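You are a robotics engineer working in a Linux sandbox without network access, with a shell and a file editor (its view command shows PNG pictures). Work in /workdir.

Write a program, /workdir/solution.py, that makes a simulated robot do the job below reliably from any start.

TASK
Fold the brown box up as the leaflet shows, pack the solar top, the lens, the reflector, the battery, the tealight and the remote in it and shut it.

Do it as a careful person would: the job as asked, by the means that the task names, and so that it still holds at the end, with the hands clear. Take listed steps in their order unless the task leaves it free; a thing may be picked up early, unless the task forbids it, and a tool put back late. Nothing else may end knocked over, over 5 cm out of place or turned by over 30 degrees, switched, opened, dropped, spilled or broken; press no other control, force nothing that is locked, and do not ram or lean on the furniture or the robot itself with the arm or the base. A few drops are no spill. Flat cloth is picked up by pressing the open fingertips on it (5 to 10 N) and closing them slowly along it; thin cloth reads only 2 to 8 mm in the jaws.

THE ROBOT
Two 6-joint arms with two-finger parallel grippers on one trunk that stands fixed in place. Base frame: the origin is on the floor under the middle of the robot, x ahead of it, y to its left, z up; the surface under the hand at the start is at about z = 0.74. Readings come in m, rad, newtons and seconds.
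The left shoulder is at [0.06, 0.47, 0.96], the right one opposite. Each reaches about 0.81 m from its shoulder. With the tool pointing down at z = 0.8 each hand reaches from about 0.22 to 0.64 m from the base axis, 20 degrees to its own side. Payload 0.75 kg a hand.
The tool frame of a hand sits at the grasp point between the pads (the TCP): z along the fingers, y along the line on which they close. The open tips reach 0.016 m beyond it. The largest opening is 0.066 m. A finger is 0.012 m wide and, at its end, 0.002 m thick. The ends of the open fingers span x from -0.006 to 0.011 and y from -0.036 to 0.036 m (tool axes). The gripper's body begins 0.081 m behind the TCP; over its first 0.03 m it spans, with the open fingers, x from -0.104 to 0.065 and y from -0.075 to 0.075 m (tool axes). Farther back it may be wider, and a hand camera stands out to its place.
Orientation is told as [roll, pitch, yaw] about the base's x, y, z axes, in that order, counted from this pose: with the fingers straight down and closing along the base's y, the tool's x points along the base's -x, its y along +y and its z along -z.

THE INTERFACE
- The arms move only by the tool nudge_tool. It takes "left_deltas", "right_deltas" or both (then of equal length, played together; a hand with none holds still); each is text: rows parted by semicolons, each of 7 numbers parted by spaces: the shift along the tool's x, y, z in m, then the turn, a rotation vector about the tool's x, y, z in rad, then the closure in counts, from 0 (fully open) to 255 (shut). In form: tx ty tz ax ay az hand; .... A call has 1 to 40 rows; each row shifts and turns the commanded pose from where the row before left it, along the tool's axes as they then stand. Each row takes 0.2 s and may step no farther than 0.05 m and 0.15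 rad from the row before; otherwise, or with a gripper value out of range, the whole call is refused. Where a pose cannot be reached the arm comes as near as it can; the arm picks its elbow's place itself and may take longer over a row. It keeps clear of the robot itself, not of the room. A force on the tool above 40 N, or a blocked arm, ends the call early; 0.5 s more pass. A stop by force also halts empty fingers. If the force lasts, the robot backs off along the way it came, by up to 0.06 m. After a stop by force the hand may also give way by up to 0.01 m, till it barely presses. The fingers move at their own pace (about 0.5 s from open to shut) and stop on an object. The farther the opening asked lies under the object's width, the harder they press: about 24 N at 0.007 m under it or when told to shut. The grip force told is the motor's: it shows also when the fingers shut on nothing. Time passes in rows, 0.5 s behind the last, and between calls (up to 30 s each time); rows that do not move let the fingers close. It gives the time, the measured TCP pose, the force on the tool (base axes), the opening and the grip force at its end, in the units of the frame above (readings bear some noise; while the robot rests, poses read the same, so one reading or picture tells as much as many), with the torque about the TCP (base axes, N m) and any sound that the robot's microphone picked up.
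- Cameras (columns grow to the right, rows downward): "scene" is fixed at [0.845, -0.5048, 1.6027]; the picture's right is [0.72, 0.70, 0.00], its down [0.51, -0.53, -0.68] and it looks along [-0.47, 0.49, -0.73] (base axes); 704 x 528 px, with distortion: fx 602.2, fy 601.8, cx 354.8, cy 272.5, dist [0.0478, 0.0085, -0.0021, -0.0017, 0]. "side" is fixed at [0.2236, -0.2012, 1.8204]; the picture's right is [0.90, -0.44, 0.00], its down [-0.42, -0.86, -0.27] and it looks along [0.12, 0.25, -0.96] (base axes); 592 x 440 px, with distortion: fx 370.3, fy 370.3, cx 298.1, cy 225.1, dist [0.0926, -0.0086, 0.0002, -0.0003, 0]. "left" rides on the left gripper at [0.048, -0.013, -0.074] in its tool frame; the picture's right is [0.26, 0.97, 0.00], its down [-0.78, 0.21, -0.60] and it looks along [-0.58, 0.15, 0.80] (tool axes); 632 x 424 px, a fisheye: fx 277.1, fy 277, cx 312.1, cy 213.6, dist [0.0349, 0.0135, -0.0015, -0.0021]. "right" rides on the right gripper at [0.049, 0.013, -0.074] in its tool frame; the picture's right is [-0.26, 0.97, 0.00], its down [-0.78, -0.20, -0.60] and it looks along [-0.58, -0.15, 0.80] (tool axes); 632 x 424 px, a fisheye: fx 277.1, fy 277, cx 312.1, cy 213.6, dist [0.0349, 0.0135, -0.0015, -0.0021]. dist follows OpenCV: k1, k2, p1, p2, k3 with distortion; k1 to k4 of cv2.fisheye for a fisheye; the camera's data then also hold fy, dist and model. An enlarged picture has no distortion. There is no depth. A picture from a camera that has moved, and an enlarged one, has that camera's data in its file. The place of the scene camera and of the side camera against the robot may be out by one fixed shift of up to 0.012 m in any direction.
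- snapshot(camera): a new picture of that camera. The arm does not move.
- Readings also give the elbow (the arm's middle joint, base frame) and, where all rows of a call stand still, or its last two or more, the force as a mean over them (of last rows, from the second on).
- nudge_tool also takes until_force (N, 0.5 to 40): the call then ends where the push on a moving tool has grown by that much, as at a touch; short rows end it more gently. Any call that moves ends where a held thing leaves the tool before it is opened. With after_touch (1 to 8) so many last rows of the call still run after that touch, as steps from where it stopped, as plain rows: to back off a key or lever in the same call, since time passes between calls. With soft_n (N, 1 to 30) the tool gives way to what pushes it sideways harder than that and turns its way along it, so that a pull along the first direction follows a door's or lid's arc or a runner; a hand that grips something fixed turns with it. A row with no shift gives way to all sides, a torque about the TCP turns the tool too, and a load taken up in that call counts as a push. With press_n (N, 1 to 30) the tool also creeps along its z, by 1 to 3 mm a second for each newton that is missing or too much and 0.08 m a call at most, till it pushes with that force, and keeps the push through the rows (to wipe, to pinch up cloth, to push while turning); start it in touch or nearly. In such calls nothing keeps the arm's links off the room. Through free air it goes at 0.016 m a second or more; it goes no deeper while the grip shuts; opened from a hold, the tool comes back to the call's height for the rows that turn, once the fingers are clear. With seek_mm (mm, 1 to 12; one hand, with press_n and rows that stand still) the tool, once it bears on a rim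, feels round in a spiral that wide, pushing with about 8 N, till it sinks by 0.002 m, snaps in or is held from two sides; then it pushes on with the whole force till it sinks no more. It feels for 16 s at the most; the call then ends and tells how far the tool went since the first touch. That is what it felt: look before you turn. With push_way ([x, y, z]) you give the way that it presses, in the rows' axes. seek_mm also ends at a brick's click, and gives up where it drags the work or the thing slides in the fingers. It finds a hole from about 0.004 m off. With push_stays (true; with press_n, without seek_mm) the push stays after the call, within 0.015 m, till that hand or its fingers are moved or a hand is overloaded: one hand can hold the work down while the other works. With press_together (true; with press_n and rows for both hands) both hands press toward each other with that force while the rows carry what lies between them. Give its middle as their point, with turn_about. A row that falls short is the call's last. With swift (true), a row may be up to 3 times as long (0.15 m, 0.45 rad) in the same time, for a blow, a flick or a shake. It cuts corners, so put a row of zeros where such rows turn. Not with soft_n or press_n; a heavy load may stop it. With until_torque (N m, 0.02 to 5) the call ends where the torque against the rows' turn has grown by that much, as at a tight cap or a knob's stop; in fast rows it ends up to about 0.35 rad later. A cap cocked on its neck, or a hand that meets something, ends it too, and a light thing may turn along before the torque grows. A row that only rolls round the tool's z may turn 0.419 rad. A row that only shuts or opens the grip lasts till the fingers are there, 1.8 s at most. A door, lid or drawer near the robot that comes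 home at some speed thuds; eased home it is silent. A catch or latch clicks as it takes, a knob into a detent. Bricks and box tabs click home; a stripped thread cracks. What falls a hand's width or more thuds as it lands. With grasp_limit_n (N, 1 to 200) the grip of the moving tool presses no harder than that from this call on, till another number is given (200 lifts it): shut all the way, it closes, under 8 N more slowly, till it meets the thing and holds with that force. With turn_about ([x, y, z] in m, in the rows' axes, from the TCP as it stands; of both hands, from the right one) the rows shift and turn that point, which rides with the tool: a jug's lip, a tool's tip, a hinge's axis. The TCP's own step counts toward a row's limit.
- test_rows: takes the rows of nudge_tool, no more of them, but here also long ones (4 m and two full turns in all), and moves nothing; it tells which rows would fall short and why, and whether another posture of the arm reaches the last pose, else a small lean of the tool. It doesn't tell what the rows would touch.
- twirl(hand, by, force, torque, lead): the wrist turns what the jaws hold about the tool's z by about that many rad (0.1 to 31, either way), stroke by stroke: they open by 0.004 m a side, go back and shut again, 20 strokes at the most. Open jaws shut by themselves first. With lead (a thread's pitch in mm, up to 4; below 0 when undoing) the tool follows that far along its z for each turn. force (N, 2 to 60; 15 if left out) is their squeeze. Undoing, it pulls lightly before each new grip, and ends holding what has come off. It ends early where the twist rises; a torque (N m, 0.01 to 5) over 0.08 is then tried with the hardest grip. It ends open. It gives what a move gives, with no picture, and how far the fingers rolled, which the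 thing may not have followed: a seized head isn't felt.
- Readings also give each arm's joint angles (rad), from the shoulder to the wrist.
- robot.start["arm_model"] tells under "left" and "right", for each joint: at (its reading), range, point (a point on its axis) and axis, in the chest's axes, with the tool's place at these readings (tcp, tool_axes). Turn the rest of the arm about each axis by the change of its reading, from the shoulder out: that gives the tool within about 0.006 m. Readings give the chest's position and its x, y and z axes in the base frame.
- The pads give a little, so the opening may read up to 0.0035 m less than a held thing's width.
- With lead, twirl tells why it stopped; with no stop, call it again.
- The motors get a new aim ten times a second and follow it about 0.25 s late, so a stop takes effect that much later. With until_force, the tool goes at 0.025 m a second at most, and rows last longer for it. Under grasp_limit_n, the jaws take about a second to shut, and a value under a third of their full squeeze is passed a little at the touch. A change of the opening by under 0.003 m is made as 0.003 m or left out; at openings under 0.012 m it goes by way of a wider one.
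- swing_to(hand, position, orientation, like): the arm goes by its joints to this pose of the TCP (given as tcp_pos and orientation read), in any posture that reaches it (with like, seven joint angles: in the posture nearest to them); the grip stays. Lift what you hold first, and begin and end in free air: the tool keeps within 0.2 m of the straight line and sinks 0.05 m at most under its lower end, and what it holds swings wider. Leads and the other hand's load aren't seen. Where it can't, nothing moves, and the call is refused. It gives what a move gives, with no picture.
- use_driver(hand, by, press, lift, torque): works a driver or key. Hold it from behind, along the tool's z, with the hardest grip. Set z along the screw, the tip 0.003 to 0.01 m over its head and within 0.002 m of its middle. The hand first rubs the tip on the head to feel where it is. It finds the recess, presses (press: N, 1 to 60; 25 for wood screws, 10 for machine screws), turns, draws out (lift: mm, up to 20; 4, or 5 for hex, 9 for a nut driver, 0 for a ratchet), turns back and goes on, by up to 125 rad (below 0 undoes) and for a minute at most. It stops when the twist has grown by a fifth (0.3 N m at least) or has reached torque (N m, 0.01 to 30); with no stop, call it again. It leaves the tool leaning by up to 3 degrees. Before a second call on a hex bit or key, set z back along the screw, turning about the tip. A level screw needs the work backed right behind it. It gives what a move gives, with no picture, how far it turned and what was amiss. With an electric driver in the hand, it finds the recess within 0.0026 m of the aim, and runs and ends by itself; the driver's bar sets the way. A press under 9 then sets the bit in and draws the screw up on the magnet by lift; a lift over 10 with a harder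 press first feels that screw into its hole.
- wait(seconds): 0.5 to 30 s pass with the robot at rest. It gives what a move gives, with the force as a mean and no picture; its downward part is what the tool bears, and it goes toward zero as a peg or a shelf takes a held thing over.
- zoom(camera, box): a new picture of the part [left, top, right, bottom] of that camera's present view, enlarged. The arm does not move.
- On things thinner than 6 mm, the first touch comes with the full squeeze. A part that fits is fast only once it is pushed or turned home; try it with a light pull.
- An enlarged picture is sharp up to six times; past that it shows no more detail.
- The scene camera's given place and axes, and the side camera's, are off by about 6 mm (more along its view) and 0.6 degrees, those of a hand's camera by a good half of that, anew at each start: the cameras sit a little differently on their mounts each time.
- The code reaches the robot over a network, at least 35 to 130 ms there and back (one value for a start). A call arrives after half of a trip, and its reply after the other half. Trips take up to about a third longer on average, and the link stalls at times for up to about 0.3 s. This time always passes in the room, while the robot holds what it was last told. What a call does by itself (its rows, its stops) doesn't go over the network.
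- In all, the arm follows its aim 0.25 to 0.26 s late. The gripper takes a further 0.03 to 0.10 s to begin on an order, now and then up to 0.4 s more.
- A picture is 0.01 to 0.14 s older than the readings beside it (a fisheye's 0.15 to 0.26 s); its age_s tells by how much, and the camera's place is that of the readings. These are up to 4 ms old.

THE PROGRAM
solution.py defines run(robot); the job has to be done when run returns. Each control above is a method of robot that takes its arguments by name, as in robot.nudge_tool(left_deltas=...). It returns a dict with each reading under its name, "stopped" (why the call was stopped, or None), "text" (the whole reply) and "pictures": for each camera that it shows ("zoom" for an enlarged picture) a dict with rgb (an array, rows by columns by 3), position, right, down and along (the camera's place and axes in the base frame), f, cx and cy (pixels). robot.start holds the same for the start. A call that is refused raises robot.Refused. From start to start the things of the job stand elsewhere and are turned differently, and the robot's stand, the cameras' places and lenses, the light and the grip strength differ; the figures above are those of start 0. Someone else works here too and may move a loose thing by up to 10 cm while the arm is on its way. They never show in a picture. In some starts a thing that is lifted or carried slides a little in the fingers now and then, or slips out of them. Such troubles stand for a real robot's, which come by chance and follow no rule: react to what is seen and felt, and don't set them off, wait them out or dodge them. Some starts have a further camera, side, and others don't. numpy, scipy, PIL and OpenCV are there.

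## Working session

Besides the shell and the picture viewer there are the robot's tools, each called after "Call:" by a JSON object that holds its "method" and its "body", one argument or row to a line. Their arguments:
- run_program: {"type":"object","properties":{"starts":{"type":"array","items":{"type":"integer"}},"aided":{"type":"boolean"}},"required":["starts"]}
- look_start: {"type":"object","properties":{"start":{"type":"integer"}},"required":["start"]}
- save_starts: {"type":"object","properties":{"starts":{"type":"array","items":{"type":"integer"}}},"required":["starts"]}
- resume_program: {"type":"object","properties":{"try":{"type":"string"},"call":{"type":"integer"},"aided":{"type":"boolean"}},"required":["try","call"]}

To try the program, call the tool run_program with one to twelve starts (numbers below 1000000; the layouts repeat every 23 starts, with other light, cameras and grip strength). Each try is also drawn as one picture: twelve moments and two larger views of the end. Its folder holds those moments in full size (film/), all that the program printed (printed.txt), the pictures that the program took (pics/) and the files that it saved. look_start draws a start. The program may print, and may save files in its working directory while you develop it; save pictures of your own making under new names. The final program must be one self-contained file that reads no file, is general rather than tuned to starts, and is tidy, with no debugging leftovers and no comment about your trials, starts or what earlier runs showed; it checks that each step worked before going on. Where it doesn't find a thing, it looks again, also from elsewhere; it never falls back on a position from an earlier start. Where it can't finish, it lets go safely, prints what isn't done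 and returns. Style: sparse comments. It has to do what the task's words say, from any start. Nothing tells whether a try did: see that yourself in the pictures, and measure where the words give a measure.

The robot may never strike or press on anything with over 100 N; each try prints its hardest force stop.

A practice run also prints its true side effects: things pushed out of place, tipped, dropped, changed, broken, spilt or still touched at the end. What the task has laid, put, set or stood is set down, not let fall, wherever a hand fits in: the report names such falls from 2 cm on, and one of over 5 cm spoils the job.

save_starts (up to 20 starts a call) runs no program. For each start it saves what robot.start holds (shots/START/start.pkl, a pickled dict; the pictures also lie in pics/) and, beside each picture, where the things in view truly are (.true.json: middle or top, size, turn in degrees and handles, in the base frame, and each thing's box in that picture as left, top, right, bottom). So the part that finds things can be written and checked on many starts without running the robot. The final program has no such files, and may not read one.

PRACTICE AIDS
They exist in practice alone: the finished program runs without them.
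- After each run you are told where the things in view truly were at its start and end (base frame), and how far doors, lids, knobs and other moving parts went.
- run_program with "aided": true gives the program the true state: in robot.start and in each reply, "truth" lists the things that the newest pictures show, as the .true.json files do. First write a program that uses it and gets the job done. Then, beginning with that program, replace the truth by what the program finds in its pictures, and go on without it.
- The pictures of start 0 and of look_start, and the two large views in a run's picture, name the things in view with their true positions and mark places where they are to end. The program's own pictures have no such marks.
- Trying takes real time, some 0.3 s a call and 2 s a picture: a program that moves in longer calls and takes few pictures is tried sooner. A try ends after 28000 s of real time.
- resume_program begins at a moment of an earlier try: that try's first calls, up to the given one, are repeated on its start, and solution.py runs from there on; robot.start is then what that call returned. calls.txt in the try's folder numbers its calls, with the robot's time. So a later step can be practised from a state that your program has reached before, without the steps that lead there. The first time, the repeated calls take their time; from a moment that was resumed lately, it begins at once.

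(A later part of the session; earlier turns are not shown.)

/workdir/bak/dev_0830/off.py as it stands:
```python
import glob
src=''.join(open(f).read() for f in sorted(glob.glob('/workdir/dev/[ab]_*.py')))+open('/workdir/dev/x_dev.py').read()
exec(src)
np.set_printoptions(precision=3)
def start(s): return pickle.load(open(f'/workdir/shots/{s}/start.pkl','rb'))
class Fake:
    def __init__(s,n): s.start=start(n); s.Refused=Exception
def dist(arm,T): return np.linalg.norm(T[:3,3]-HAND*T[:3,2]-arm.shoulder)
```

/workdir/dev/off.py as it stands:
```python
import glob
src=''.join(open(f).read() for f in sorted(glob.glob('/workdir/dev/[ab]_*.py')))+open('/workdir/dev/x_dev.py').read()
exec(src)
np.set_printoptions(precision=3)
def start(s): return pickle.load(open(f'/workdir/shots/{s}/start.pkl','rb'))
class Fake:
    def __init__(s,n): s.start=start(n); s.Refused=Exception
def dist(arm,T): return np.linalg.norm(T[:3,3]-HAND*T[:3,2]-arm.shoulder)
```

```bash
cd /workdir/dev; cat a_vis.py a_wtrack.py a_xitems.py a_ypack.py
```

```text
class View:
    """A picture with its camera. T is the camera's pose: x right, y down, z along."""

    def __init__(self, picture, name, arm=None):
        self.name, self.arm, self.rgb = name, arm, picture['rgb']
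        self.model, self.dist = picture.get('model'), picture.get('dist')
        self.focal = np.array([picture['f'], picture.get('fy', picture['f'])])
        self.centre = np.array([picture['cx'], picture['cy']])
        u, _, v = np.linalg.svd(np.array([picture['right'], picture['down'], picture['along']]).T)
        self.T = pose(u @ v, picture['position'])
        if arm:
            if arm.eye is None:
                arm.eye = arm.first_eye = inv(arm.reading) @ self.T
            self.q = arm.q
            self.T = arm.now @ arm.eye
        self.read_colours()

    def read_colours(self):
        """Maps of colour and light against the table's, and of card (1), table (-1) and what is too dark to tell."""
        rgb = cv2.GaussianBlur(self.rgb.astype(np.float32), (0, 0), .7) + 4
        uv = self.project(np.stack(np.meshgrid(np.arange(.25, .6, .01), np.arange(-.55, .5, .01), TABLE), -1).reshape(-1, 3))
        seen = rgb[tuple(uv[self.inside(uv)].astype(int).T[::-1])]
        seen = np.vstack([seen, rgb[::40, ::40].reshape(-1, 3)])
        seen = seen[seen.mean(1) > .6 * np.percentile(seen.mean(1), 85)]
        hue = np.log(seen[:, 0] / seen[:, 2])
        self.colour = rgb / np.median(seen[hue < np.percentile(hue, 10) + .08], 0)
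        self.light, self.brown = self.colour.mean(2), self.colour[..., 0] - self.colour[..., 2]
        card = np.clip((np.log(self.colour[..., 0] / self.colour[..., 2]) - .25) / .12, -1, 1)
        self.dark = ((self.light < .5) & (self.brown < .08)).astype(np.float32)
        self.card = card * (1 - self.dark)

    def project(self, points, T=None):
        p = apply(inv(self.T if T is None else T), points)
        xy, z = p[..., :2], p[..., 2:]
        if self.model == 'fisheye':
            r = np.linalg.norm(xy, axis=-1, keepdims=True) + 1e-12
            a = np.arctan2(r, z)
            xy = xy / r * a * np.polyval([*self.dist[::-1], 1], a * a)
        else:
            xy = xy / np.maximum(z, 1e-3)
            if self.model:
                k1, k2, p1, p2, k3 = self.dist
                x, y = xy[..., 0], xy[..., 1]
                r = x * x + y * y
                g = 1 + r * (k1 + r * (k2 + r * k3))
                xy = np.stack([x * g + 2 * p1 * x * y + p2 * (r + 2 * x * x), y * g + p1 * (r + 2 * y * y) + 2 * p2 * x * y], -1)
        return xy * self.focal + self.centre

    def inside(self, uv, margin=4):
        return np.all((uv > margin) & (uv < np.array(self.rgb.shape[1::-1]) - 1 - margin), -1)


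def sample(image, uv):
    return map_coordinates(image, [uv[..., 1], uv[..., 0]], order=1, mode='nearest')


HALF_OUTLINE = [(0, .2135), (.039, .2135), (.040, .2165), (.071, .2165), (.073, .2135), (.0945, .2135), (.098, .1615), (.1045, .161),
                (.140, .161), (.150, .141), (.150, .104), (.1515, .103), (.1515, -.103), (.150, -.104), (.150, -.141), (.140, -.161),
                (.1045, -.161), (.098, -.164), (.106, -.1665), (.113, -.1715), (.122, -.182), (.131, -.195), (.139, -.210), (.139, -.337),
                (.098, -.353), (.097, -.3605), (.091, -.3605), (.080, -.403), (0, -.403)]


def outline(step=.006):
    """Points on the flat blank's upper rim, and the outward direction at each."""
    corners = np.array(HALF_OUTLINE + [(-x, y) for x, y in HALF_OUTLINE[-2:0:-1]])
    points, normals = [], []
    for a, b in zip(corners, np.roll(corners, -1, 0)):
        length = np.linalg.norm(b - a)
        if length > .009:
            count = int(length / step)
            for t in (np.arange(count) + .5) / count:
                points.append([*(a + t * (b - a)), CARD])
                normals.append(unit([a[1] - b[1], b[0] - a[0], 0]))
    return np.array(points), np.array(normals)


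def sight_blank(view, T, spans=(30, 25, 20, 12, 6, 3, 3)):
    """The camera's pose against the flat blank, from the guess T, with its information matrix and the count of rim points that fit."""
    rgb = view.rgb.astype(np.float32)
    brown, grey = cv2.GaussianBlur(rgb[..., 0] - rgb[..., 2], (0, 0), .7), rgb.mean(2)
    rim, outward = outline()
    for span in spans:
        uv = view.project(rim, T)
        along = view.project(rim + 1e-4 * np.cross(Z, outward), T) - uv
        normal = along[:, ::-1] * [1, -1] / np.linalg.norm(along, axis=1)[:, None]
        normal *= np.sign((normal * (view.project(rim + 1e-4 * outward, T) - uv)).sum(1))[:, None]
        s = np.arange(-span - 4, span + 4.01, .5)
        line = uv[:, None] + s[None, :, None] * normal[:, None]
        b, g = sample(brown, line), sample(grey, line)
        drop = (b[:, 6:-10] - b[:, 10:-6]) * (g[:, 16:] > .6 * g[:, :-16])
        i, k = np.arange(len(uv)), np.clip(drop.argmax(1), 1, drop.shape[1] - 2)
        before, peak, after = drop[i, k - 1], drop[i, k], drop[i, k + 1]
        found = s[8 + k] + .5 * np.clip(.5 * (before - after) / np.minimum(before - 2 * peak + after, -1e-6), -1, 1)
        ok = (peak > 12) & view.inside(uv)
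        target = (uv + found[:, None] * normal)[ok]

        def misses(T):
            return ((view.project(rim[ok], T) - target) * normal[ok]).sum(1)

        for _ in range(5):
            r = misses(T)
            J = np.array([(misses(T @ from_vector(e * 1e-5)) - r) / 1e-5 for e in np.eye(6)]).T
            weighted = J.T / (1 + (r / max(span / 6, .5)) ** 2)
            T = T @ from_vector(-np.linalg.solve(weighted @ J + np.diag([10] * 3 + [.3] * 3) * span ** 2, weighted @ r))
    return T, weighted @ J, int((abs(r) < 1).sum())


def whitener(information):
    spread = inv(information + np.eye(6)) + np.diag([.0004 ** 2] * 3 + [.002 ** 2] * 3)
    return np.linalg.cholesky(inv(spread)).T


def calibrate(arms, sightings, B, guess):
    """Fits the blank's place and each arm's joint offsets, mount and camera mount to (arm, joints, camera pose, whitener) sightings."""
    spread = np.r_[[.035] * 6, [.008] * 3, [.005] * 3, [.003] * 3, [.006] * 3]

    def place(x):
        return B @ shift(.03 * x[:2], 0) @ turn(Z, 4 * x[2])

    def misses(x):
        for arm, v in zip(arms, x[3:].reshape(2, -1) * spread):
            arm.offsets = v[:6]
            arm.mount = shift(arm.shoulder) @ from_vector(v[6:12]) @ shift(-arm.shoulder)
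            arm.eye = arm.first_eye @ from_vector(v[12:])
        blank = place(x)
        return np.concatenate([W @ to_vector(inv(blank @ T) @ arm.true(q) @ arm.eye) for arm, q, T, W in sightings] + [x])

    x = least_squares(misses, guess, loss='soft_l1', f_scale=2, ftol=1e-4).x
    return x, place(x), np.sqrt(np.mean(misses(x)[:-len(x)] ** 2))


ENDS = {-1: 'near', 1: 'far'}


class Panel:
    """A flat part of the box. Its corners and its crease (a point on it and the way out from it) are told on the flat blank."""

    def __init__(self, parent, crease, out, corners):
        self.parent, self.pivot, self.axis = parent, np.array([*crease, CARD / 2]), np.cross(out, Z)
        a = np.array([[x, y, CARD / 2] for x, y in corners])
        b = np.roll(a, -1, 0)
        lengths = np.linalg.norm(b - a, axis=1)
        self.outward = np.cross(b - a, Z) / lengths[:, None] * np.sign(np.cross(a, b)[:, 2].sum())
        self.bounds = (self.outward * a).sum(1)
        marks = [(i, (k + .5) / n) for i, n in enumerate((lengths / .007).astype(int)) for k in range(n)]
        self.rim = np.array([a[i] + t * (b[i] - a[i]) for i, t in marks])
        self.rim_outward = self.outward[[i for i, _ in marks]]


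def box_panels():
    def strip(x0, y0, x1, y1):
        return [(x0, y0), (x1, y1), (-x1, y1), (-x0, y0)]

    panels = {'base': Panel(None, (0, 0), X, strip(.1015, -.1065, .1015, .1065)),
              'front wall': Panel('base', (0, .1065), Y, strip(.101, .1065, .101, .1575)),
              'wall top': Panel('front wall', (0, .1575), Y, strip(.098, .1575, .098, .1645)),
              'inner wall': Panel('wall top', (0, .1645), Y, strip(.098, .1645, .0945, .2135)),
              'back wall': Panel('base', (0, -.1065), -Y, strip(.101, -.1065, .101, -.158)),
              'lid': Panel('back wall', (0, -.158), -Y, strip(.097, -.158, .097, -.3605)),
              'flap': Panel('lid', (0, -.3605), -Y, strip(.091, -.3605, .08, -.403))}
    side = [(.1015, -.103), (.1515, -.103), (.1515, .103), (.1015, .103)]
    ear = [(.1045, .103), (.15, .103), (.15, .141), (.14, .161), (.1045, .161)]
    wing = [(.098, -.164), (.113, -.1715), (.122, -.182), (.139, -.21), (.139, -.337), (.098, -.353)]
    for sx, end in ENDS.items():
        panels[f'{end} side'] = Panel('base', (sx * .1015, 0), sx * X, np.multiply(side, [sx, 1]))
        panels[f'{end} wing'] = Panel('lid', (sx * .098, 0), sx * X, np.multiply(wing, [sx, 1]))
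        for sy, wall in (1, 'front'), (-1, 'back'):
            panels[f'{end} {wall} ear'] = Panel(f'{end} side', (0, sy * .103), sy * Y, np.multiply(ear, [sx, sy]))
    return panels


PANELS = box_panels()
FLAT = {name: 0 for name in PANELS if name != 'base'}
FRONT = 'front wall', 'wall top', 'inner wall'
CUT_FLAT, CUT_UP = .3, .7


def lineage(name):
    return [name, *lineage(PANELS[name].parent)] if name else []


def panel_poses(B, angles):
    poses = {None: B}
    for name, panel in PANELS.items():
        poses[name] = poses[panel.parent] @ turn(panel.axis, angles.get(name, 0), panel.pivot)
    return [poses[name] for name in PANELS]


def first_hit(poses, eye, points, owners):
    """For rays from the eye to points: the share of the way at which each meets a panel other than its owner, and which."""
    shares = np.full((len(poses), len(points)), np.inf)
    for i, (T, panel) in enumerate(zip(poses, PANELS.values())):
        start, ways = (eye - T[:3, 3]) @ T[:3, :3], (points - eye) @ T[:3, :3]
        share = (CARD / 2 - start[2]) / ways[:, 2]
        hit = np.all((start + share[:, None] * ways) @ panel.outward.T < panel.bounds + .0005, 1) & (owners != i)
        shares[i, hit] = share[hit]
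    return shares.min(0), shares.argmin(0)


def contour(view, poses, hidden=()):
    """The box's edges in view: points, the way out across each, its panel, and whether the table lies behind it."""
    eye, parts = view.T[:3, 3], []
    for i, (T, (name, panel)) in enumerate(zip(poses, PANELS.items())):
        if not set(hidden) & set(lineage(name)):
            rim, outward, up = apply(T, panel.rim), panel.rim_outward @ T[:3, :3].T, T[:3, 2]
            up = up * np.sign((eye - T[:3, 3]) @ up)
            across = np.cross(np.cross(up, outward), rim - eye)
            across *= np.sign((across * outward).sum(1))[:, None] / np.linalg.norm(across, axis=1)[:, None]
            cut = (across @ up < 0)[:, None] * (CUT_FLAT if up[2] > .7 else CUT_UP)
            parts.append((rim + CARD * (.5 - cut) * up, across, np.full(len(rim), i)))
    points, across, owners = map(np.concatenate, zip(*parts))
    seen = first_hit(poses, eye, points, owners)[0] > .985
    share, behind = first_hit(poses, eye, points + .004 * across, owners)
    normals = np.array([T[:3, 2] for T in poses])
    free = np.isinf(share)
    distinct = (share > 1.03) & (abs((normals[owners] * normals[behind]).sum(1)) < .85)
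    keep = seen & (free | distinct) & view.inside(view.project(points), 8)
    return points[keep], across[keep], owners[keep], free[keep]


def find_edges(view, points, across, free, span):
    """How far out from each point the nearest fitting edge lies, its strength up to 1, and whether a finger hides the place."""
    s = np.arange(-span - .002, span + .00201, .0005)
    uv = view.project(points)
    line = uv[:, None] + s[None, :, None] * (view.project(points + .001 * across) - uv)[:, None] / .001
    brown, light, card = sample(view.brown, line), sample(view.light, line), sample(view.card, line)
    inner, outer = np.s_[:, 2:-6], np.s_[:, 6:-2]
    drop = (brown[inner] - brown[outer]) / .2 * np.clip(-2 * card[:, 8:], 0, 1)
    step = abs(light[inner] - light[outer]) / (light[inner] + light[outer]) / .15 * np.clip(2 * card[:, 8:], 0, 1)
    strength = np.where(free[:, None], drop, step) * np.clip(2 * card[:, :-8], 0, 1)
    s = s[4:-4]
    weights = strength ** 2 * (abs(s - s[(strength * (1 - .5 * (s / span) ** 2)).argmax(1)][:, None]) < .0016) * (strength > 0) + 1e-9
    blind = (sample(view.dark, line).max(1) > .5)
    return weights @ s / weights.sum(1), np.minimum(strength.max(1), 1), blind


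def agreement(views, B, angles, hidden):
    """How well the pictures show the edges that the box would have."""
    poses, total = panel_poses(B, angles), 0
    for view in views:
        points, across, _, free = contour(view, poses, hidden)
        _, strength, blind = find_edges(view, points, across, free, .002)
        astray = sample(view.card, view.project(points - .004 * across)) < -.5
        total += ((strength - .35 - astray) * ~blind).sum()
    return total


def search_box(views, B, angles, hidden, reach, turns, step=.015):
    """The place near B at which card lies inside the box's outline and table outside it."""
    shifts = np.arange(-reach, reach + 1e-6, step)
    shifts = np.stack(np.meshgrid(shifts, shifts, [0]), -1).reshape(-1, 1, 3)
    scores = np.zeros((len(turns), len(shifts)))
    for view in views:
        points, across, _, free = contour(view, panel_poses(B, angles), hidden)
        points, across = points[free][::2], across[free][::2]
        card = cv2.GaussianBlur(view.card, (0, 0), 2)
        for i, degrees in enumerate(turns):
            for side in -1, 1:
                uv = view.project(apply(turn(Z, degrees, B[:3, 3]), points + side * .8 * step * across) + shifts)
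                scores[i] -= side * (sample(card, uv) * view.inside(uv)).sum(1)
    i, k = np.unravel_index(scores.argmax(), scores.shape)
    return shift(shifts[k, 0]) @ turn(Z, turns[i], B[:3, 3]) @ B


def fit_box(views, B, angles, hidden=(), spans=(.016, .012, .008, .005, .003, .003)):
    """Refines the box's place, its creases' angles and the cameras' poses. Also gives the share of its outline that was found."""
    names, angles = list(PANELS), dict(angles)
    moved_by = np.array([[crease in lineage(name) for crease in names[1:]] for name in names])
    spread = np.r_[.05, .05, .3, [.001 if name in FRONT[1:] else .05 for name in names[1:]], np.tile([.0012] * 3 + [.004] * 3, len(views))]
    total, first = np.zeros(len(spread)), [view.T for view in views]
    for span in spans:
        poses, rows, misses, weights, found = panel_poses(B, angles), [], [], [], []
        for k, view in enumerate(views):
            points, across, owners, free = contour(view, poses, hidden)
            miss, strength, blind = find_edges(view, points, across, free, span)

            def turning(axis, about):
                return (np.cross(axis, points - about) * across).sum(1)

            creases = [turning(T[:3, :3] @ panel.axis, apply(T, panel.pivot)) for T, panel in zip(poses, PANELS.values())][1:]
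            cameras = np.zeros((len(points), 6 * len(views)))
            cameras[:, 6 * k:6 * k + 6] = -np.c_[across, np.cross(points - view.T[:3, 3], across)]
            rows.append(np.c_[across[:, :2], turning(Z, B[:3, 3]), np.transpose(creases) * moved_by[owners], cameras])
            misses.append(miss)
            weights.append(np.where(strength > .3, strength, 0) * np.where(free, 1, .4))
            found.append(((strength > .3) & (abs(miss) < .002))[free & ~blind])
        J, miss, weight, step = np.vstack(rows), np.concatenate(misses), np.concatenate(weights), 0 * total
        noise = max(span / 4, .001)
        for _ in range(4):
            weighted = J.T * weight / (noise ** 2 + (miss - J @ step) ** 2)
            step = np.linalg.solve(weighted @ J + np.diag(spread ** -2), weighted @ miss - total / spread ** 2)
        total += step
        B = shift(*step[:2], 0) @ turn(Z, np.degrees(step[2]), B[:3, 3]) @ B
        angles = {name: angles[name] + np.degrees(change) for name, change in zip(names[1:], step[3:])}
        for view, T, error in zip(views, first, total[len(names) + 2:].reshape(-1, 6)):
            view.T = shift(T[:3, 3]) @ from_vector(error) @ pose(T[:3, :3])
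    found = np.concatenate(found)
    return B, angles, found.sum() / max(len(found), 60)


def shapes(crease):
    """The ways in which a crease, and those that go with it, may stand."""
    if crease == 'front wall':
        ways = [(a, 0, 0) for a in range(0, 40, 3)] + [(a, b, b * .6) for a in range(20, 90, 8) for b in range(15, 90, 15)] + [(90, 88, 92)]
        return [dict(zip(FRONT, way)) for way in ways]
    if crease == 'back wall':
        return [{crease: a, 'lid': b} for a in (0, 5, 10, 20, 30, 40, 50, 60, 70, 80, 88) for b in range(-10, 93, 6) if b < a + 15]
    return [{crease: a} for a in range(-45 * ('ear' in crease), 130, 4)]


def track(views, B, angles, moved, doubtful=()):
    """Finds the box near B by the panels that have kept their angles, then the angles of the creases that have moved or may have."""
    B = search_box(views, B, angles, moved, .12, range(-30, 31, 5))
    B, angles, _ = fit_box(views, B, angles, moved)
    for i, crease in enumerate([*moved, *doubtful]):
        options = [{**angles, **shape} for shape in [{}] + shapes(crease)]
        angles = max(options, key=lambda option: agreement(views, B, option, moved[i + 1:]))
    return fit_box(views, B, angles, spans=(.005, .004, .003, .003))


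class Item:
    """A thing to pack: its size, its place in the box, and how its side and the patches on its top look.

    A look is (light, red against blue, green against both) as logarithms, counted from the table's.
    A patch is (place along the item, length, width, look); things as long as wide are round.
    """

    def __init__(self, size, slot, side, top, *patches):
        self.length, self.width, self.height = size
        self.slot, self.side, self.patches = slot, side, [(0, *size[:2], top), *patches]
        self.opening = min(self.width + .015, OPEN)

    def fills(self, gap):
        return abs(gap - self.width + .002) < .006

    @staticmethod
    def covers(xy, along, length, width):
        x, y = abs(xy[..., 0] - along), abs(xy[..., 1])
        return np.hypot(x, y) < length / 2 if length == width else (x < length / 2) & (y < width / 2)

    def render(self, eye, pixel, ground):
        """Its picture in the plane of its top as seen from the eye (told from its foot), and a mask that takes in some ground."""
        s = np.arange(-int(.056 / pixel), int(.056 / pixel) + 1) * pixel
        xy = np.stack(np.meshgrid(s, s), -1)
        image, mask = np.full((len(s), len(s), 3), ground, np.float32), np.zeros((len(s), len(s)), np.float32)
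        for z in np.linspace(0, self.height, 6):
            level = eye[:2] + (xy - eye[:2]) * (eye[2] - z) / (eye[2] - self.height)
            image[self.covers(level, 0, self.length, self.width)] = self.side
            mask[self.covers(level, 0, self.length + .011, self.width + .011)] = 1
        for *shape, look in self.patches:
            image[self.covers(xy, *shape)] = look
        return cv2.GaussianBlur(image * LOOK_WEIGHTS, (0, 0), .0007 / pixel), mask / mask.sum()


LOOK_WEIGHTS, CARD_LOOK = np.float32([1, 3, 3]), (-.25, .45, .04)
ITEMS = {'solar top': Item((.052, .052, .019), (.04, -.062), (-1.5, 0, 0), (-.85, 0, 0), (0, .035, .035, (-.8, -.28, -.13))),
         'lens': Item((.051, .051, .019), (-.04, -.062), (-.25, 1.5, .33), (-.1, 1.5, .33)),
         'reflector': Item((.044, .044, .024), (.04, -.006), (-1.2, 0, 0), (-.8, 0, 0), (0, .0405, .0405, (.35, .04, 0))),
         'battery': Item((.052, .034, .016), (-.04, -.002), (-.55, -.05, .55), (-.3, -.08, .55), (0, .041, .023, (.45, .05, 0))),
         'tealight': Item((.038, .038, .017), (-.04, .052), (.05, .25, .04), (.45, .19, .03), (0, .006, .006, (.1, .6, .14))),
         'remote': Item((.058, .034, .015), (.04, .053), (0, .04, 0), (.5, .04, 0), (-.016, .01, .01, (-.1, .9, -.4)),
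                        (0, .01, .01, (-.3, 0, 0)), (.016, .01, .01, (-.3, -.1, .45)))}


def match_item(view, item, near, reach, pixel=.001, ground=(0, 0, 0)):
    """The best likeness (up to 1) of the item within reach of a place, and its frame there."""
    looks = np.float32(np.log(view.colour) @ [[1 / 3, 1, -.5], [1 / 3, 0, 1], [1 / 3, -1, -.5]]) * LOOK_WEIGHTS
    count = int(reach / pixel) + int(.056 / pixel)
    s = np.arange(-count, count + 1) * pixel
    plane = np.stack(np.meshgrid(s, s, item.height), -1)[:, :, 0]

    def mean(image, weights):
        return cv2.matchTemplate(np.ascontiguousarray(image), weights, cv2.TM_CCORR)

    def match(degrees):
        P = near @ turn(Z, degrees)
        seen = cv2.remap(looks, np.float32(view.project(apply(P, plane))), None, cv2.INTER_LINEAR, borderValue=(-3, 0, 0))
        image, mask = item.render(apply(inv(P), view.T[:3, 3]), pixel, ground)
        level, levels = np.tensordot(mask, image, 2), np.dstack([mean(seen[..., k], mask) for k in range(3)])
        image, off = np.float32(image - level), levels - level
        off[..., 0] = np.minimum(off[..., 0] + .8, 0)
        spread = mean((seen ** 2).sum(2), mask) - (levels ** 2).sum(2) + np.tensordot(mask, image ** 2, 2).sum()
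        _, best, _, place = cv2.minMaxLoc(2 * mean(seen, image * mask[..., None]) / (spread + (off ** 2).sum(2)))
        return best, degrees, P @ shift(np.subtract(place, int(reach / pixel)) * pixel, 0)

    found = max(map(match, range(0, 360, 20) if item.length > item.width else [0]))
    if item.length > item.width:
        found = max([found, *(match(found[1] + degrees) for degrees in (-8, -4, 4, 8))])
    return found[0], found[2]


def hand_points(gap):
    """Points on the outside of the fingers, the rail and the cameras, in the tool's frame."""
    fingers = [(x, side * (gap / 2 + y), .016 - .065 * t) for t in np.linspace(0, 1, 8) for side in (-1, 1)
               for x in (.001 - .028 * t, .006, .011 + .018 * t) for y in (.008 * t, .002 + .025 * t)]
    body = [(x, side * y, z) for side in (-1, 1) for x, y, z in ((.02, .076, -.072), (-.02, .076, -.072), (.065, .027, -.074), (-.104, .026, -.085))]
    return np.array(fingers + body)


def clearance(points, obstacles):
    """The least distance of the points from (frame, length, width, height) blocks, which are round where as long as wide."""
    least = 1
    for P, length, width, height in obstacles:
        x, y, z = apply(inv(P), points).T
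        aside = np.hypot(x, y) - length / 2 if length == width else np.maximum(abs(x) - length / 2, abs(y) - width / 2)
        least = min(least, np.maximum(aside, z - height).min())
    return least


def tray_walls(B):
    return [(B @ shift(x, y, 0), length, width, .054) for x, y, length, width in
            ((.1015, 0, .006, .213), (-.1015, 0, .006, .213), (0, .103, .203, .01), (0, -.103, .203, .006))]


def plan_grasp(arm, item, P, Q, obstacles):
    """The poses that take the item at P and set it down at Q (frames under the item, x along it)."""
    points, found = hand_points(item.opening), []
    for lean in 15, 5, 22, 30, 38:
        held = tool_at(rot(Y, lean) @ rot(Z, 180) @ DOWN, [0, 0, .0075])
        for spin in range(0, 360, 180 if item.length > item.width else 15):
            take, put = P @ turn(Z, spin) @ held, Q @ held
            joints = [arm.solve(shift(0, 0, z) @ T) for T in (take, put) for z in (-.01, .08)]
            if all(q is not None and q[1] < 1.1 for q in joints):
                x, _, z = (apply(take, points) - P[:3, 3]).T
                tight = sum(max(.006 - clearance(apply(T, points), obstacles), 0) for T in (take, put))
                overhang = max((x - .5 * z).max() - .02, 0) * (P[0, 3] > .5)
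                twist = np.abs(joints[0] - joints[2])[3:].max() + np.abs(joints[0] - arm.aim)[3:].max()
                found.append((abs(lean - 15) + 6 * twist + 3000 * tight + 1000 * overhang, take, put))
    if not found:
        raise Trouble('a thing lies out of reach')
    return min(found, key=lambda grasp: grasp[0])[1:]


def hover_over(rig, arm, take, gap):
    T = take @ shift(0, 0, -.03)
    way = to_vector(inv(arm.goal) @ T)
    if np.linalg.norm(way[:3]) > .02 or np.linalg.norm(way[3:]) > .2:
        if arm.goal[2, 3] < TABLE + .09:
            rig.move({arm: [shift(0, 0, .05) @ arm.goal]})
        rig.travel({arm: (shift(0, 0, .06) @ T, OPEN)})
    rig.move({arm: [(T, gap)]}, step=.02)
    rig.settle([arm], .002)


def grasp(rig, arm, item, take):
    """Goes down and shuts the fingers. True where the item is between them."""
    rig.move({arm: [(take @ shift(0, 0, -.025), item.opening), take]}, step=.01)
    if (arm.now - take)[2, 3] < .008:
        rig.settle([arm], .002, 2)
        rig.move({arm: [(take, 0), take, take]})
        if item.fills(arm.opening):
            return True
    rig.move({arm: [(take, item.opening), take, shift(0, 0, .08) @ take]}, step=.02)
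    return False


def bring(rig, arm, take, put, B):
    """Carries what the hand holds low over the table, and higher only over the tray."""
    way = [shift(0, 0, .04) @ take]
    before, after = (apply(inv(B), T[:3, 3])[1] for T in (take, put))
    if before > .19:
        way.append(shift(0, 0, .04) @ take @ from_vector(to_vector(inv(take) @ put) * (before - .175) / (before - after)))
    rig.move({arm: way + [shift(0, 0, .034) @ way[-1], shift(0, 0, .072) @ put]}, step=.02)


def set_down(rig, arm, item, put):
    """Lowers what the hand holds and lets it go. True where it was still there."""
    rig.move({arm: [shift(0, 0, .03) @ put]}, step=.015)
    rig.settle([arm], .002)
    rig.move({arm: [put, arm.pushing(put, -2 * Z)]}, step=.008)
    held = item.fills(arm.opening)
    rig.move({arm: [(put, item.width + .007), put, put, shift(0, 0, .08) @ put]}, step=.015)
    return held
```

```bash
cd /workdir; cat runs/057_start8/out.txt; grep -n -A40 "folding the far wing in 0" runs/057_start8/verbose.txt | cut -c1-200; cat dev/dry.py; cat dev/dry2.py
```

```text
 q96 [-0 2 -0.3] @0.410,-0.028,-15
moving the box  q98 [1 2 0.2] @0.400,-0.098,0
moving the box 1 q98 [2 2 0.3] @0.396,-0.089,0
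creasing the near side JUMP brown box 97 [0.368, -0.095, 0.806] [0.392, -0.096, 0.743] 0.125
 q97 [1 2 -0.2] Nside=8/8 @0.394,-0.096,-1
creasing the far side JUMP brown box 123 [0.413, -0.098, 0.802] [0.394, -0.098, 0.756] 0.117
 q96 [1 2 0.0] Nside=12/13 Fside=13/0 @0.396,-0.094,-1
folding the far side up  q98 [1 2 -0.0] Fside=91/0 Ffear=-31/0 Fbear=-31/0 @0.391,-0.097,-1
folding the near side up  q97 [1 1 -0.2] Nside=86/86 Nfear=-24/-26 Nbear=-25/-26 @0.393,-0.099,-0
folding the front ears in  q94 [1 1 -0.2] Nfear=90/92 Fside=82/0 Ffear=88/0 @0.394,-0.099,-0
folding the back ears in  q96 [1 2 -0.2] Nbear=90/-26 Fbear=86/0 @0.394,-0.099,-0
creasing the front wall JUMP brown box 311 [0.393, -0.101, 0.742] [0.393, -0.076, 0.814] 0.123
JUMP brown box 313 [0.393, -0.075, 0.814] [0.393, -0.099, 0.761] 0.126
 q95 [1 2 0.6] fwall=8/7 Nside=91/90 @0.394,-0.100,-0
folding the front wall  q97 [2 1 0.5] fwall=90/90 walltop=88/76 innerwall=92/103 Fside=90/0 @0.396,-0.100,-1
seating the tabs  q94 [3 1 -0.3] fwall=80/89 walltop=45/89 innerwall=27/90 @0.397,-0.100,-0
moving the box  q94 [2 0 -0.4] @0.387,0.020,-0
solar top (-2 0 13) lens (1 3 14) reflector (-1 0 15) battery (1 3 11) tealight (-2 -3 16) remote (1 -1 11)  q94 [3 0 -0.4] @0.388,0.020,-0
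moving the box  q94 [2 1 0.1] @0.400,0.180,0
creasing the far wing  q93 [2 1 0.4] Fwing=27/0 @0.396,0.188,0
folding the far wing in  q95 [2 0 -0.3] @0.394,0.189,-1
folding the far wing in 1 q95 [1 1 -0.1] @0.392,0.192,-3
folding the far wing in 2 q96 [1 1 0.1] @0.390,0.195,-5
196:## folding the far wing in 0 call 554
197-folding the far wing in  a 28.724849668879337 e -4.4 0.2 b 2.6 -0.1 Fside=90.3 Flidwing=34.4 [0.394, 0.188] 180.0
198- a 38.72484966887934 e -4.3 2.2 b 5.1 -1.9 Fside=90.3 Flidwing=36.1 [0.393, 0.189] 179.0
199- a 48.72484966887934 e -3.6 6.0 b 6.9 -6.3 Fside=90.3 Flidwing=23.7 [0.392, 0.189] 179.0
200- a 58.72484966887934 e -1.4 2.1 b 6.5 -8.7 Fside=90.3 Flidwing=23.7 [0.392, 0.189] 179.0
201- a 68.72484966887933 e -5.7 0.9 b 8.3 -10.2 Fside=90.3 Flidwing=23.7 [0.392, 0.189] 179.0
202- a 78.72484966887933 e -4.7 1.8 b 9.2 -12.6 Fside=90.3 Flidwing=23.7 [0.392, 0.189] 179.0
203- a 88.72484966887933 e -4.0 2.4 b 9.3 -15.5 Fside=90.3 Flidwing=23.7 [0.392, 0.189] 179.0
204- a 98.72484966887933 e -2.7 2.2 b 8.1 -18.1 Fside=90.3 Flidwing=23.7 [0.392, 0.189] 179.0
205- a 108.72484966887933 e -1.5 1.5 b 5.8 -20.2 Fside=90.3 Flidwing=23.7 [0.392, 0.189] 179.0
206- a 118.72484966887933 e -2.4 0.8 b 3.6 -21.3 Fside=90.3 Flidwing=23.7 [0.392, 0.189] 179.0
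207- a 128.72484966887933 e -1.1 0.9 b 0.5 -22.1 Fside=90.3 Flidwing=23.7 [0.392, 0.189] 179.0
208- a 138.72484966887933 e -2.3 1.5 b -2.0 -22.8 Fside=90.3 Flidwing=23.7 [0.392, 0.189] 179.0
209- a 148.72484966887933 e -1.9 -2.6 b -4.8 -20.5 Fside=90.3 Flidwing=23.7 [0.392, 0.189] 179.0
210- a 158.72484966887933 e -3.3 -2.7 b -6.3 -17.8 Fside=90.3 Flidwing=23.7 [0.392, 0.189] 179.0
211- a 168.72484966887933 e -2.6 -1.6 b -7.7 -15.5 Fside=90.3 Flidwing=23.7 [0.392, 0.189] 179.0
212- a 174 e -1.8 -1.0 b -8.0 -14.1 Fside=90.3 Flidwing=23.7 [0.392, 0.189] 179.0
213- a 174 e -0.8 0.8 b -7.5 -14.6 Fside=90.3 Flidwing=23.6 [0.392, 0.189] 179.0
214- a 174 e -0.3 0.3 b -7.4 -14.8 Fside=90.3 Flidwing=23.6 [0.392, 0.189] 179.0
215- q95 [2 0 -0.3] @0.394,0.189,-1
216-## folding the far wing in 1 call 592
217-folding the far wing in 1 a 28.00516676935629 e 1.2 4.2 b -0.7 -2.5 Fside=90.3 Flidwing=31.1 [0.392, 0.189] 178.0
218- a 38.00516676935629 e -2.9 1.7 b 0.6 -3.4 Fside=90.3 Flidwing=33.5 [0.392, 0.19] 178.0
219- a 48.00516676935629 e -4.1 4.0 b 2.5 -5.8 Fside=90.3 Flidwing=23.9 [0.391, 0.191] 177.0
220- a 58.0051667693563 e -1.8 6.9 b 2.5 -10.3 Fside=90.3 Flidwing=23.9 [0.391, 0.191] 177.0
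221- a 68.00516676935631 e -7.8 1.7 b 5.4 -11.6 Fside=90.3 Flidwing=23.9 [0.391, 0.191] 177.0
222- a 78.00516676935631 e -4.4 2.5 b 5.9 -13.9 Fside=90.3 Flidwing=23.9 [0.391, 0.191] 177.0
223- a 88.00516676935631 e -1.7 1.3 b 4.5 -15.5 Fside=90.3 Flidwing=23.9 [0.391, 0.191] 177.0
224- a 98.00516676935632 e -2.1 2.1 b 2.9 -17.3 Fside=90.3 Flidwing=23.9 [0.391, 0.191] 177.0
225- a 108.00516676935632 e -2.6 2.2 b 1.5 -18.9 Fside=90.3 Flidwing=23.9 [0.391, 0.191] 177.0
226- a 118.00516676935632 e -1.8 1.4 b -0.8 -19.7 Fside=90.3 Flidwing=23.9 [0.391, 0.191] 177.0
227- a 128.00516676935632 e -1.8 -0.6 b -3.1 -18.9 Fside=90.3 Flidwing=23.9 [0.391, 0.191] 177.0
228- a 138.00516676935632 e -2.8 0.5 b -4.7 -18.4 Fside=90.3 Flidwing=23.9 [0.391, 0.191] 177.0
229- a 148.00516676935632 e -2.2 0.0 b -6.4 -17.3 Fside=90.3 Flidwing=23.9 [0.391, 0.191] 177.0
230- a 158.00516676935635 e -2.0 -2.1 b -8.1 -14.7 Fside=90.3 Flidwing=23.9 [0.391, 0.191] 177.0
231- a 168.00516676935635 e -4.8 -3.9 b -7.7 -10.7 Fside=90.3 Flidwing=23.9 [0.391, 0.191] 177.0
232- a 174 e -1.6 0.6 b -7.8 -10.2 Fside=90.3 Flidwing=23.9 [0.391, 0.191] 177.0
233- a 174 e -1.3 0.2 b -7.0 -10.3 Fside=90.3 Flidwing=23.9 [0.391, 0.191] 177.0
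234- a 174 e -0.7 -0.3 b -6.6 -10.1 Fside=90.3 Flidwing=23.9 [0.391, 0.191] 177.0
235- q95 [1 1 -0.1] @0.392,0.192,-3
236-## folding the far wing in 2 call 633
"""dry.py START [dx dy dyaw] : whole job with ideal arms; reports small margins"""
import sys,io,contextlib,json
exec(open("/workdir/dev/off.py").read())
from scipy.spatial import cKDTree
def boxpts(lo,hi,h=.012):
    ax=[np.linspace(a,b,max(2,int((b-a)/h)+1)) for a,b in zip(lo,hi)]
    P=np.stack(np.meshgrid(*ax),-1).reshape(-1,3)
    return P[np.any(np.isclose(P,lo)|np.isclose(P,hi),1)]
def hand(arm,gap):
    s=-1 if arm.name=='left' else 1
    body=[boxpts((-.02,-.076,-.1),(.02,.076,-.072)),boxpts((-.034,-.04,-.19),(.034,.04,-.095)),boxpts((.039,s*.013-.014,-.097),(.065,s*.013+.014,-.074)),boxpts((-.104,-.026,-.14),(-.03,.026,-.085))]
    f=[]
    for t in np.linspace(.12,1.3,10):
        u=min(t,1); z=.016-.065*t
        for sg in (1,-1):
            for x in np.linspace(.001-.028*u,.011+.018*u,4):
                for y in (gap/2+.008*u,gap/2+.002+.025*u): f.append((x,sg*y,z))
    return np.vstack(body),np.array(f)
ROWS=[]; real={}; MODE=['']
op=Arm.pushing
def pushing(s,T,F,point=fingertip()):
    A=op(s,T,F,point); real[s.name,tuple(np.round(A[:3,3],5))]=T; return A
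Arm.pushing=pushing
def check(g,travel):
    pts={}; row={}
    for a in g.arms:
        T=real.get((a.name,tuple(np.round(a.goal[:3,3],5))),a.goal); q=a.solve(T,a.aim); a.q=a.aim if q is None else q; a.opening=a.gap
        b,f=hand(a,a.gap); b=apply(T,b); f=apply(T,f); P=np.vstack([b,f]); pts[a]=P
        n=a.name[0]
        row[n+'.reach']=.603-dist(a,a.goal),.02; row[n+'.joint']=min((a.aim-JOINT_LOW).min(),(JOINT_HIGH-a.aim).min()),.12; row[n+'.q4']=a.aim[4],.2
        row[n+'.bodyz']=b[:,2].min()-.74,.015; low=P[P[:,2]<.85]
        if travel and a in travel: row[n+'.travelz']=P[:,2].min()-.74,.068
        if len(low): row[n+'.xmin']=low[:,0].min(),.2
        P=P[P[:,1]<.16]
        if len(P): row[n+'.leaflet']=(.60+.6*(P[:,2]-.74)-P[:,0]).min(),.03
    for a,o in (g.arms,g.arms[::-1]):
        q=a.aim+a.offsets; rise=UPPER_BEND-q[1]; e=a.shoulder+UPPER_ARM*np.array([np.cos(rise)*np.cos(q[0]),np.cos(rise)*np.sin(q[0]),np.sin(rise)])
        T=a.goal; L=np.linspace(T[:3,3]-HAND*T[:3,2],e,31)
        row[('travel' if travel else '')+a.name[0]+'.fore']=cKDTree(pts[o]).query(L)[0].min()-.035,.045
    row['travelhands' if travel else 'hands']=cKDTree(pts[g.left]).query(pts[g.right])[0].min(),.025
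    ROWS.append(row)
def play(g,plan,**k):
    travel=sys._getframe(1).f_code.co_name=='travel'; n=max(map(len,plan.values()))
    for i in range(n):
        for a,rows in plan.items(): a.aim,a.gap=rows[i]
        if travel or i==n-1: check(g,travel and list(plan))
    g.robot.n+=1+n//40; return True
Rig.play=play
Rig.call=lambda g,c,**k: {'stopped':None}
Rig.look=lambda *a,**k: None
Rig.settle=lambda *a,**k: None
def swing(g,arm,T): arm.q=arm.aim=arm.reach(T)
Rig.swing=swing
def flush():
    keys=sorted({k for r in ROWS for k in r}); bad=[]
    for k in keys:
        v=min(r[k] for r in ROWS if k in r)
        if v[0]<v[1]: bad.append(f'{k}={v[0]:.3f}')
    if bad: builtins.print(' ',TAG[0],*bad)
    ROWS.clear()
def tag(job,what,a): flush(); TAG[0]=what
def note(*a): pass
def glance(*a): pass
S=int(sys.argv[1]); TR={}
for f in glob.glob(f'/workdir/shots/{S}/pics/*.true.json'):
    for t in json.load(open(f))['things']: TR[t['name']]=t
OFF=pose(rot(Z,float(sys.argv[4])),[float(sys.argv[2]),float(sys.argv[3]),0]) if len(sys.argv)>2 else np.eye(4)
def report(*a): pass
record=report_item=report
def track(views,B,A,moved,doubtful=()):
    w=TAG[0]; A=dict(A)
    for n in moved: A[n]=13 if 'creasing' in w else 95
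    if 'side up' in w: A[moved[1]]=A[moved[2]]=-38
    if 'front wall' in moved and 'creasing' not in w: A['wall top']=90
    if 'tabs' in w: JOB.rig.clicks=2
    if 'shut' in w: A['lid']=90
    return (WHERE[0] if WHERE else B),A,.9
WHERE=[]
oc,od=carry,drag
def carry(g,B,G): oc(g,B,G); WHERE[:]=[G@OFF]
def drag(g,B,G): od(g,B,G); WHERE[:]=[G@OFF]
def fit_box(v,B,A,**k): return B,A,.9
def match_item(view,item,near,reach,*a):
    n=[k for k in ITEMS if ITEMS[k] is item][0]; t=TR[n]; return .9,pose(rot(Z,t['yaw']),[*t['centre'][:2],.74])
Item.fills=lambda s,g: True
JOB=Job(Spy(Fake(S))); g=JOB.rig
t=TR['brown box']; JOB.B=pose(rot(Z,t['yaw']+180),[*t['centre'][:2],.74])
for a,s in zip(g.arms,(1,-1)): g.travel({a:pose(DOWN,[.3,s*.42,1.0])})
try: JOB.survey(); JOB.fold_sides(); JOB.fold_ears(); JOB.fold_front(); JOB.pack(); JOB.fold_lid(); JOB.shut(); JOB.stand_clear()
finally: flush(); builtins.print(g.robot.n,'calls')
src0=open('/workdir/dev/dry.py').read()
import sys; sys.argv=[sys.argv[0],'14']
exec(src0[:src0.index('try: JOB.survey()')])
def trial(name,B,f):
    WHERE[:]=[B]; JOB.B=B; TAG[0]=''; JOB.survey(); ROWS.clear(); QS.clear()
    try: f(B); JOB.survey()
    except Trouble as e: builtins.print(name,'TROUBLE',e); ROWS.clear(); return
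    TAG[0]=name; flush()
QS=[]
def at(x,y,a=0): return pose(rot(Z,a),[x,y,.74])
```

```bash
cd /workdir; ls runs | tail -20; grep -h -A22 "folding the far wing in 0" runs/051_start0/verbose.txt runs/052_start14/verbose.txt | cut -c1-160; grep -h -A10 "creasing the far wing 0" runs/057_start8/verbose.txt | cut -c1-200; ls runs/057_start8 runs/057_start8/film
```

```text
049_start0
049_start14
049_start19
049_start6
050_start0
051_start0
052_start14
052_start17
052_start20
053_start14
053_start15
053_start17
053_start20
053_start8
054_start8
055_start7
056_start8
057_start17
057_start3
057_start8
## folding the far wing in 0 call 571
folding the far wing in  a 24.6 e 0.1 2.4 b -0.1 -1.5 Flidwing=32.2 Fside=90.1 [0.392, 0.179] 179.0
 a 34.6 e -0.4 1.5 b -0.1 -2.3 Flidwing=39.2 Fside=90.1 [0.392, 0.179] 179.0
 a 44.6 e 1.4 0.9 b -1.3 -2.8 Flidwing=46.6 Fside=90.1 [0.392, 0.179] 179.0
 a 54.6 e 0.6 -0.6 b -2.2 -2.2 Flidwing=54.2 Fside=90.1 [0.392, 0.179] 179.0
 a 64.6 e 1.0 -3.5 b -3.2 0.3 Flidwing=60.6 Fside=90.1 [0.392, 0.179] 179.0
 a 74.6 e 1.7 -2.1 b -4.1 2.1 Flidwing=72.7 Fside=90.0 [0.392, 0.179] 179.0
 a 84.6 e -2.3 1.2 b -2.3 2.1 Flidwing=84.5 Fside=90.0 [0.392, 0.179] 179.0
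 a 94.6 e -1.7 2.5 b -0.8 1.0 Flidwing=96.3 Fside=90.0 [0.392, 0.179] 179.0
 a 104.6 e -1.8 2.6 b 0.5 -0.4 Flidwing=105.9 Fside=90.0 [0.392, 0.179] 179.0
 a 114.6 e -1.2 1.3 b 1.1 -1.3 Flidwing=113.7 Fside=90.0 [0.392, 0.179] 179.0
 a 124.6 e -0.4 0.9 b 1.1 -2.0 Flidwing=122.7 Fside=90.0 [0.392, 0.179] 179.0
 a 134.6 e 0.4 2.0 b 0.5 -3.4 Flidwing=133.7 Fside=90.0 [0.392, 0.179] 179.0
 a 144.6 e -0.5 1.4 b 0.2 -4.3 Flidwing=142.2 Fside=90.0 [0.392, 0.179] 179.0
 a 154.6 e 0.7 0.9 b -0.9 -4.8 Flidwing=150.5 Fside=90.0 [0.392, 0.179] 179.0
 a 164.6 e 0.1 0.1 b -1.8 -4.6 Flidwing=160.8 Fside=90.0 [0.392, 0.179] 179.0
 a 174 e 0.9 1.3 b -3.1 -5.1 Flidwing=172.0 Fside=90.0 [0.392, 0.179] 179.0
 a 174 e 0.3 0.3 b -3.3 -5.2 Flidwing=171.9 Fside=90.0 [0.392, 0.179] 179.0
 a 174 e 1.1 -0.1 b -4.0 -5.2 Flidwing=170.9 Fside=90.0 [0.391, 0.179] 179.0
  -> far wing=101 [0.391, 0.179] -1
## creasing the near wing 0 call 612
creasing the near wing  tilted walltop=88.0 innerwall=92.5 fwall=89.5 [0.391, 0.183] 179.0 tilt 11
 lowered walltop=88.1 innerwall=92.5 fwall=90.0 lid=2.3 [0.392, 0.181] 179.0
--
## folding the far wing in 0 call 547
folding the far wing in  a 19.3 e 2.5 3.5 b -1.5 -2.1 Flidwing=27.3 [0.385, 0.179] 179.0
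 a 29.3 e 1.6 -0.5 b -2.8 -1.5 Flidwing=32.0 [0.386, 0.179] 179.0
 a 39.3 e -0.6 -1.0 b -2.7 -0.4 Flidwing=38.7 [0.387, 0.178] 178.0
 a 49.3 e -1.0 -1.4 b -2.1 0.9 Flidwing=47.9 [0.387, 0.178] 178.0
 a 59.3 e -0.2 -2.9 b -1.8 3.0 Flidwing=55.8 [0.387, 0.178] 178.0
 a 69.3 e -0.6 -3.3 b -0.8 5.2 Flidwing=63.2 [0.387, 0.178] 178.0
 a 79.3 e -1.7 0.8 b 1.1 4.8 Fside=89.1 Flidwing=78.5 [0.387, 0.178] 178.0
 a 89.3 e -1.3 2.7 b 2.8 2.9 Fside=89.1 Flidwing=88.3 [0.387, 0.178] 178.0
 a 99.3 e -0.9 1.8 b 3.7 1.3 Fside=89.1 Flidwing=97.2 [0.387, 0.178] 178.0
 a 109.3 e -0.2 2.6 b 4.0 -0.9 Fside=89.1 Flidwing=106.4 [0.387, 0.178] 178.0
 a 119.3 e 0.4 0.7 b 3.6 -2.0 Fside=89.1 Flidwing=114.3 [0.387, 0.178] 178.0
 a 129.3 e 1.3 1.8 b 2.4 -3.7 Fside=89.1 Flidwing=125.1 [0.387, 0.178] 178.0
 a 139.3 e 1.7 -1.2 b 0.7 -3.4 Fside=89.1 Flidwing=131.7 [0.387, 0.178] 178.0
 a 149.3 e 0.4 1.6 b -0.1 -4.4 Fside=89.1 Flidwing=144.0 [0.387, 0.178] 178.0
 a 159.3 e 0.9 0.7 b -1.4 -4.7 Fside=89.1 Flidwing=153.7 [0.387, 0.178] 178.0
 a 169.3 e 1.7 1.5 b -3.2 -5.3 Fside=89.1 Flidwing=165.7 [0.387, 0.178] 178.0
 a 174 e 1.6 1.1 b -4.6 -5.7 Fside=89.1 Flidwing=168.8 [0.387, 0.178] 178.0
 a 174 e 0.9 0.6 b -5.1 -6.1 Fside=89.1 Flidwing=168.6 [0.387, 0.178] 178.0
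 a 174 e 0.7 0.2 b -5.5 -6.2 Fside=89.1 Flidwing=166.7 [0.387, 0.178] 178.0
  -> far wing=98 [0.387, 0.178] -2
## creasing the near wing 0 call 590
creasing the near wing  tilted fwall=89.5 walltop=85.3 innerwall=95.2 [0.386, 0.183] 177.0 tilt 11
## creasing the far wing 0 call 525
creasing the far wing  tilted fwall=89.5 walltop=86.2 innerwall=94.3 [0.399, 0.183] 180.0 tilt 12
 lowered fwall=90.3 walltop=86.4 innerwall=94.2 [0.399, 0.18] -180.0
 w 22 e [0.  3.4 3.1] Flidwing=28.6 [0.394, 0.187] -179.0
 w 34 e [0.8 1.6 0.3] Flidwing=33.2 [0.395, 0.186] -179.0
 w 45 e [ 0.  -0.2  1.9] Flidwing=46.0 [0.395, 0.185] -179.0
 w 45 e [-0.2 -1.   1.4] Flidwing=46.1 [0.396, 0.185] -179.0
 q93 [2 1 0.4] Fwing=27/0 @0.396,0.188,0
## folding the far wing in 0 call 554
folding the far wing in  a 28.724849668879337 e -4.4 0.2 b 2.6 -0.1 Fside=90.3 Flidwing=34.4 [0.394, 0.188] 180.0
 a 38.72484966887934 e -4.3 2.2 b 5.1 -1.9 Fside=90.3 Flidwing=36.1 [0.393, 0.189] 179.0
runs/057_start8:
c105.pkl
c131.pkl
c171.pkl
c211.pkl
c254.pkl
c301.pkl
c320.pkl
c368.pkl
c394.pkl
c404.pkl
c421.pkl
c443.pkl
c457.pkl
c474.pkl
c491.pkl
c511.pkl
c525.pkl
c554.pkl
c56.pkl
c592.pkl
c633.pkl
c67.pkl
c79.pkl
calls.txt
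film
film.png
log.pkl
out.txt
pics
printed.txt
solution.py
verbose.txt

runs/057_start8/film:
00_0s.png
01_53s.png
02_94s.png
03_162s.png
04_233s.png
05_336s.png
06_471s.png
07_654s.png
08_852s.png
09_1058s.png
10_1240s.png
11_1425s.png
```

```bash
cd /workdir; for r in 051_start0 052_start14 053_start8; do echo "== $r"; sed -n '/^class Fold/,/def push/p;/^def fold_wing/,/hold.release/p;/^def raise_wing/,/hold.release/p' runs/$r/solution.py > /tmp/$r.txt; done; sed -n '/^class Fold/,/def push/p;/^def fold_wing/,/hold.release/p;/^def raise_wing/,/hold.release/p' solution.py > /tmp/now.txt; diff /tmp/051_start0.txt /tmp/now.txt; echo; diff /tmp/052_start14.txt /tmp/053_start8.txt; sed -n 554,568p runs/057_start8/calls.txt | cut -c1-220
```

```text
== 051_start0
== 052_start14
== 053_start8
8a9,12
>     def hover(self):
>         self.rig.travel({self.arm: (shift(0, 0, .09) @ self.tool(self.start, .008 * X), self.gap(self.start))})
>         return self
> 
10,12c14
<         outside = self.tool(self.start, .008 * X)
<         self.rig.travel({self.arm: (shift(0, 0, .09) @ outside, self.gap(self.start))})
<         self.rig.move({self.arm: [outside]}, step=.015)
---
>         self.rig.move({self.arm: [self.tool(self.start, .008 * X)]}, step=.015)
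62,63c64,66
<     hold = Hold(rig, rig.left, B, (sx * .03, -.265), 45).press()
<     Fold(rig, rig.right, B @ hinge(sx * .098, -.315, 90 - 90 * sx), .041, start).touch().push(hold, top)
---
>     fold = Fold(rig, rig.right, B @ hinge(sx * .098, -.315, 90 - 90 * sx), .041, start, 33 + 3 * sx).hover()
>     hold = Hold(rig, rig.left, B, (.015, -.262), 47).press()
>     fold.touch().push(hold, top)

62,63c62,64
<     hold = Hold(rig, rig.left, B, (sx * .03, -.265), 45).press()
<     Fold(rig, rig.right, B @ hinge(sx * .098, -.315, 90 - 90 * sx), .041, start).touch().push(hold, top)
---
>     fold = Fold(rig, rig.right, B @ hinge(sx * .098, -.315, 90 - 90 * sx), .041, start, 33 + 3 * sx).touch()
>     hold = Hold(rig, rig.left, B, (-sx * .015, -.262), 48).press()
>     fold.push(hold, top)
554 1177.1 s snapshot
555 1186.9 s nudge_tool
556 1188.5 s nudge_tool
557 1197.0 s nudge_tool
558 1198.7 s nudge_tool
559 1201.5 s nudge_tool
560 1203.4 s nudge_tool
561 1204.2 s nudge_tool
562 1205.0 s nudge_tool
563 1206.0 s nudge_tool
564 1207.6 s nudge_tool
565 1208.6 s nudge_tool
566 1209.8 s nudge_tool
567 1211.5 s nudge_tool
568 1212.4 s nudge_tool
```

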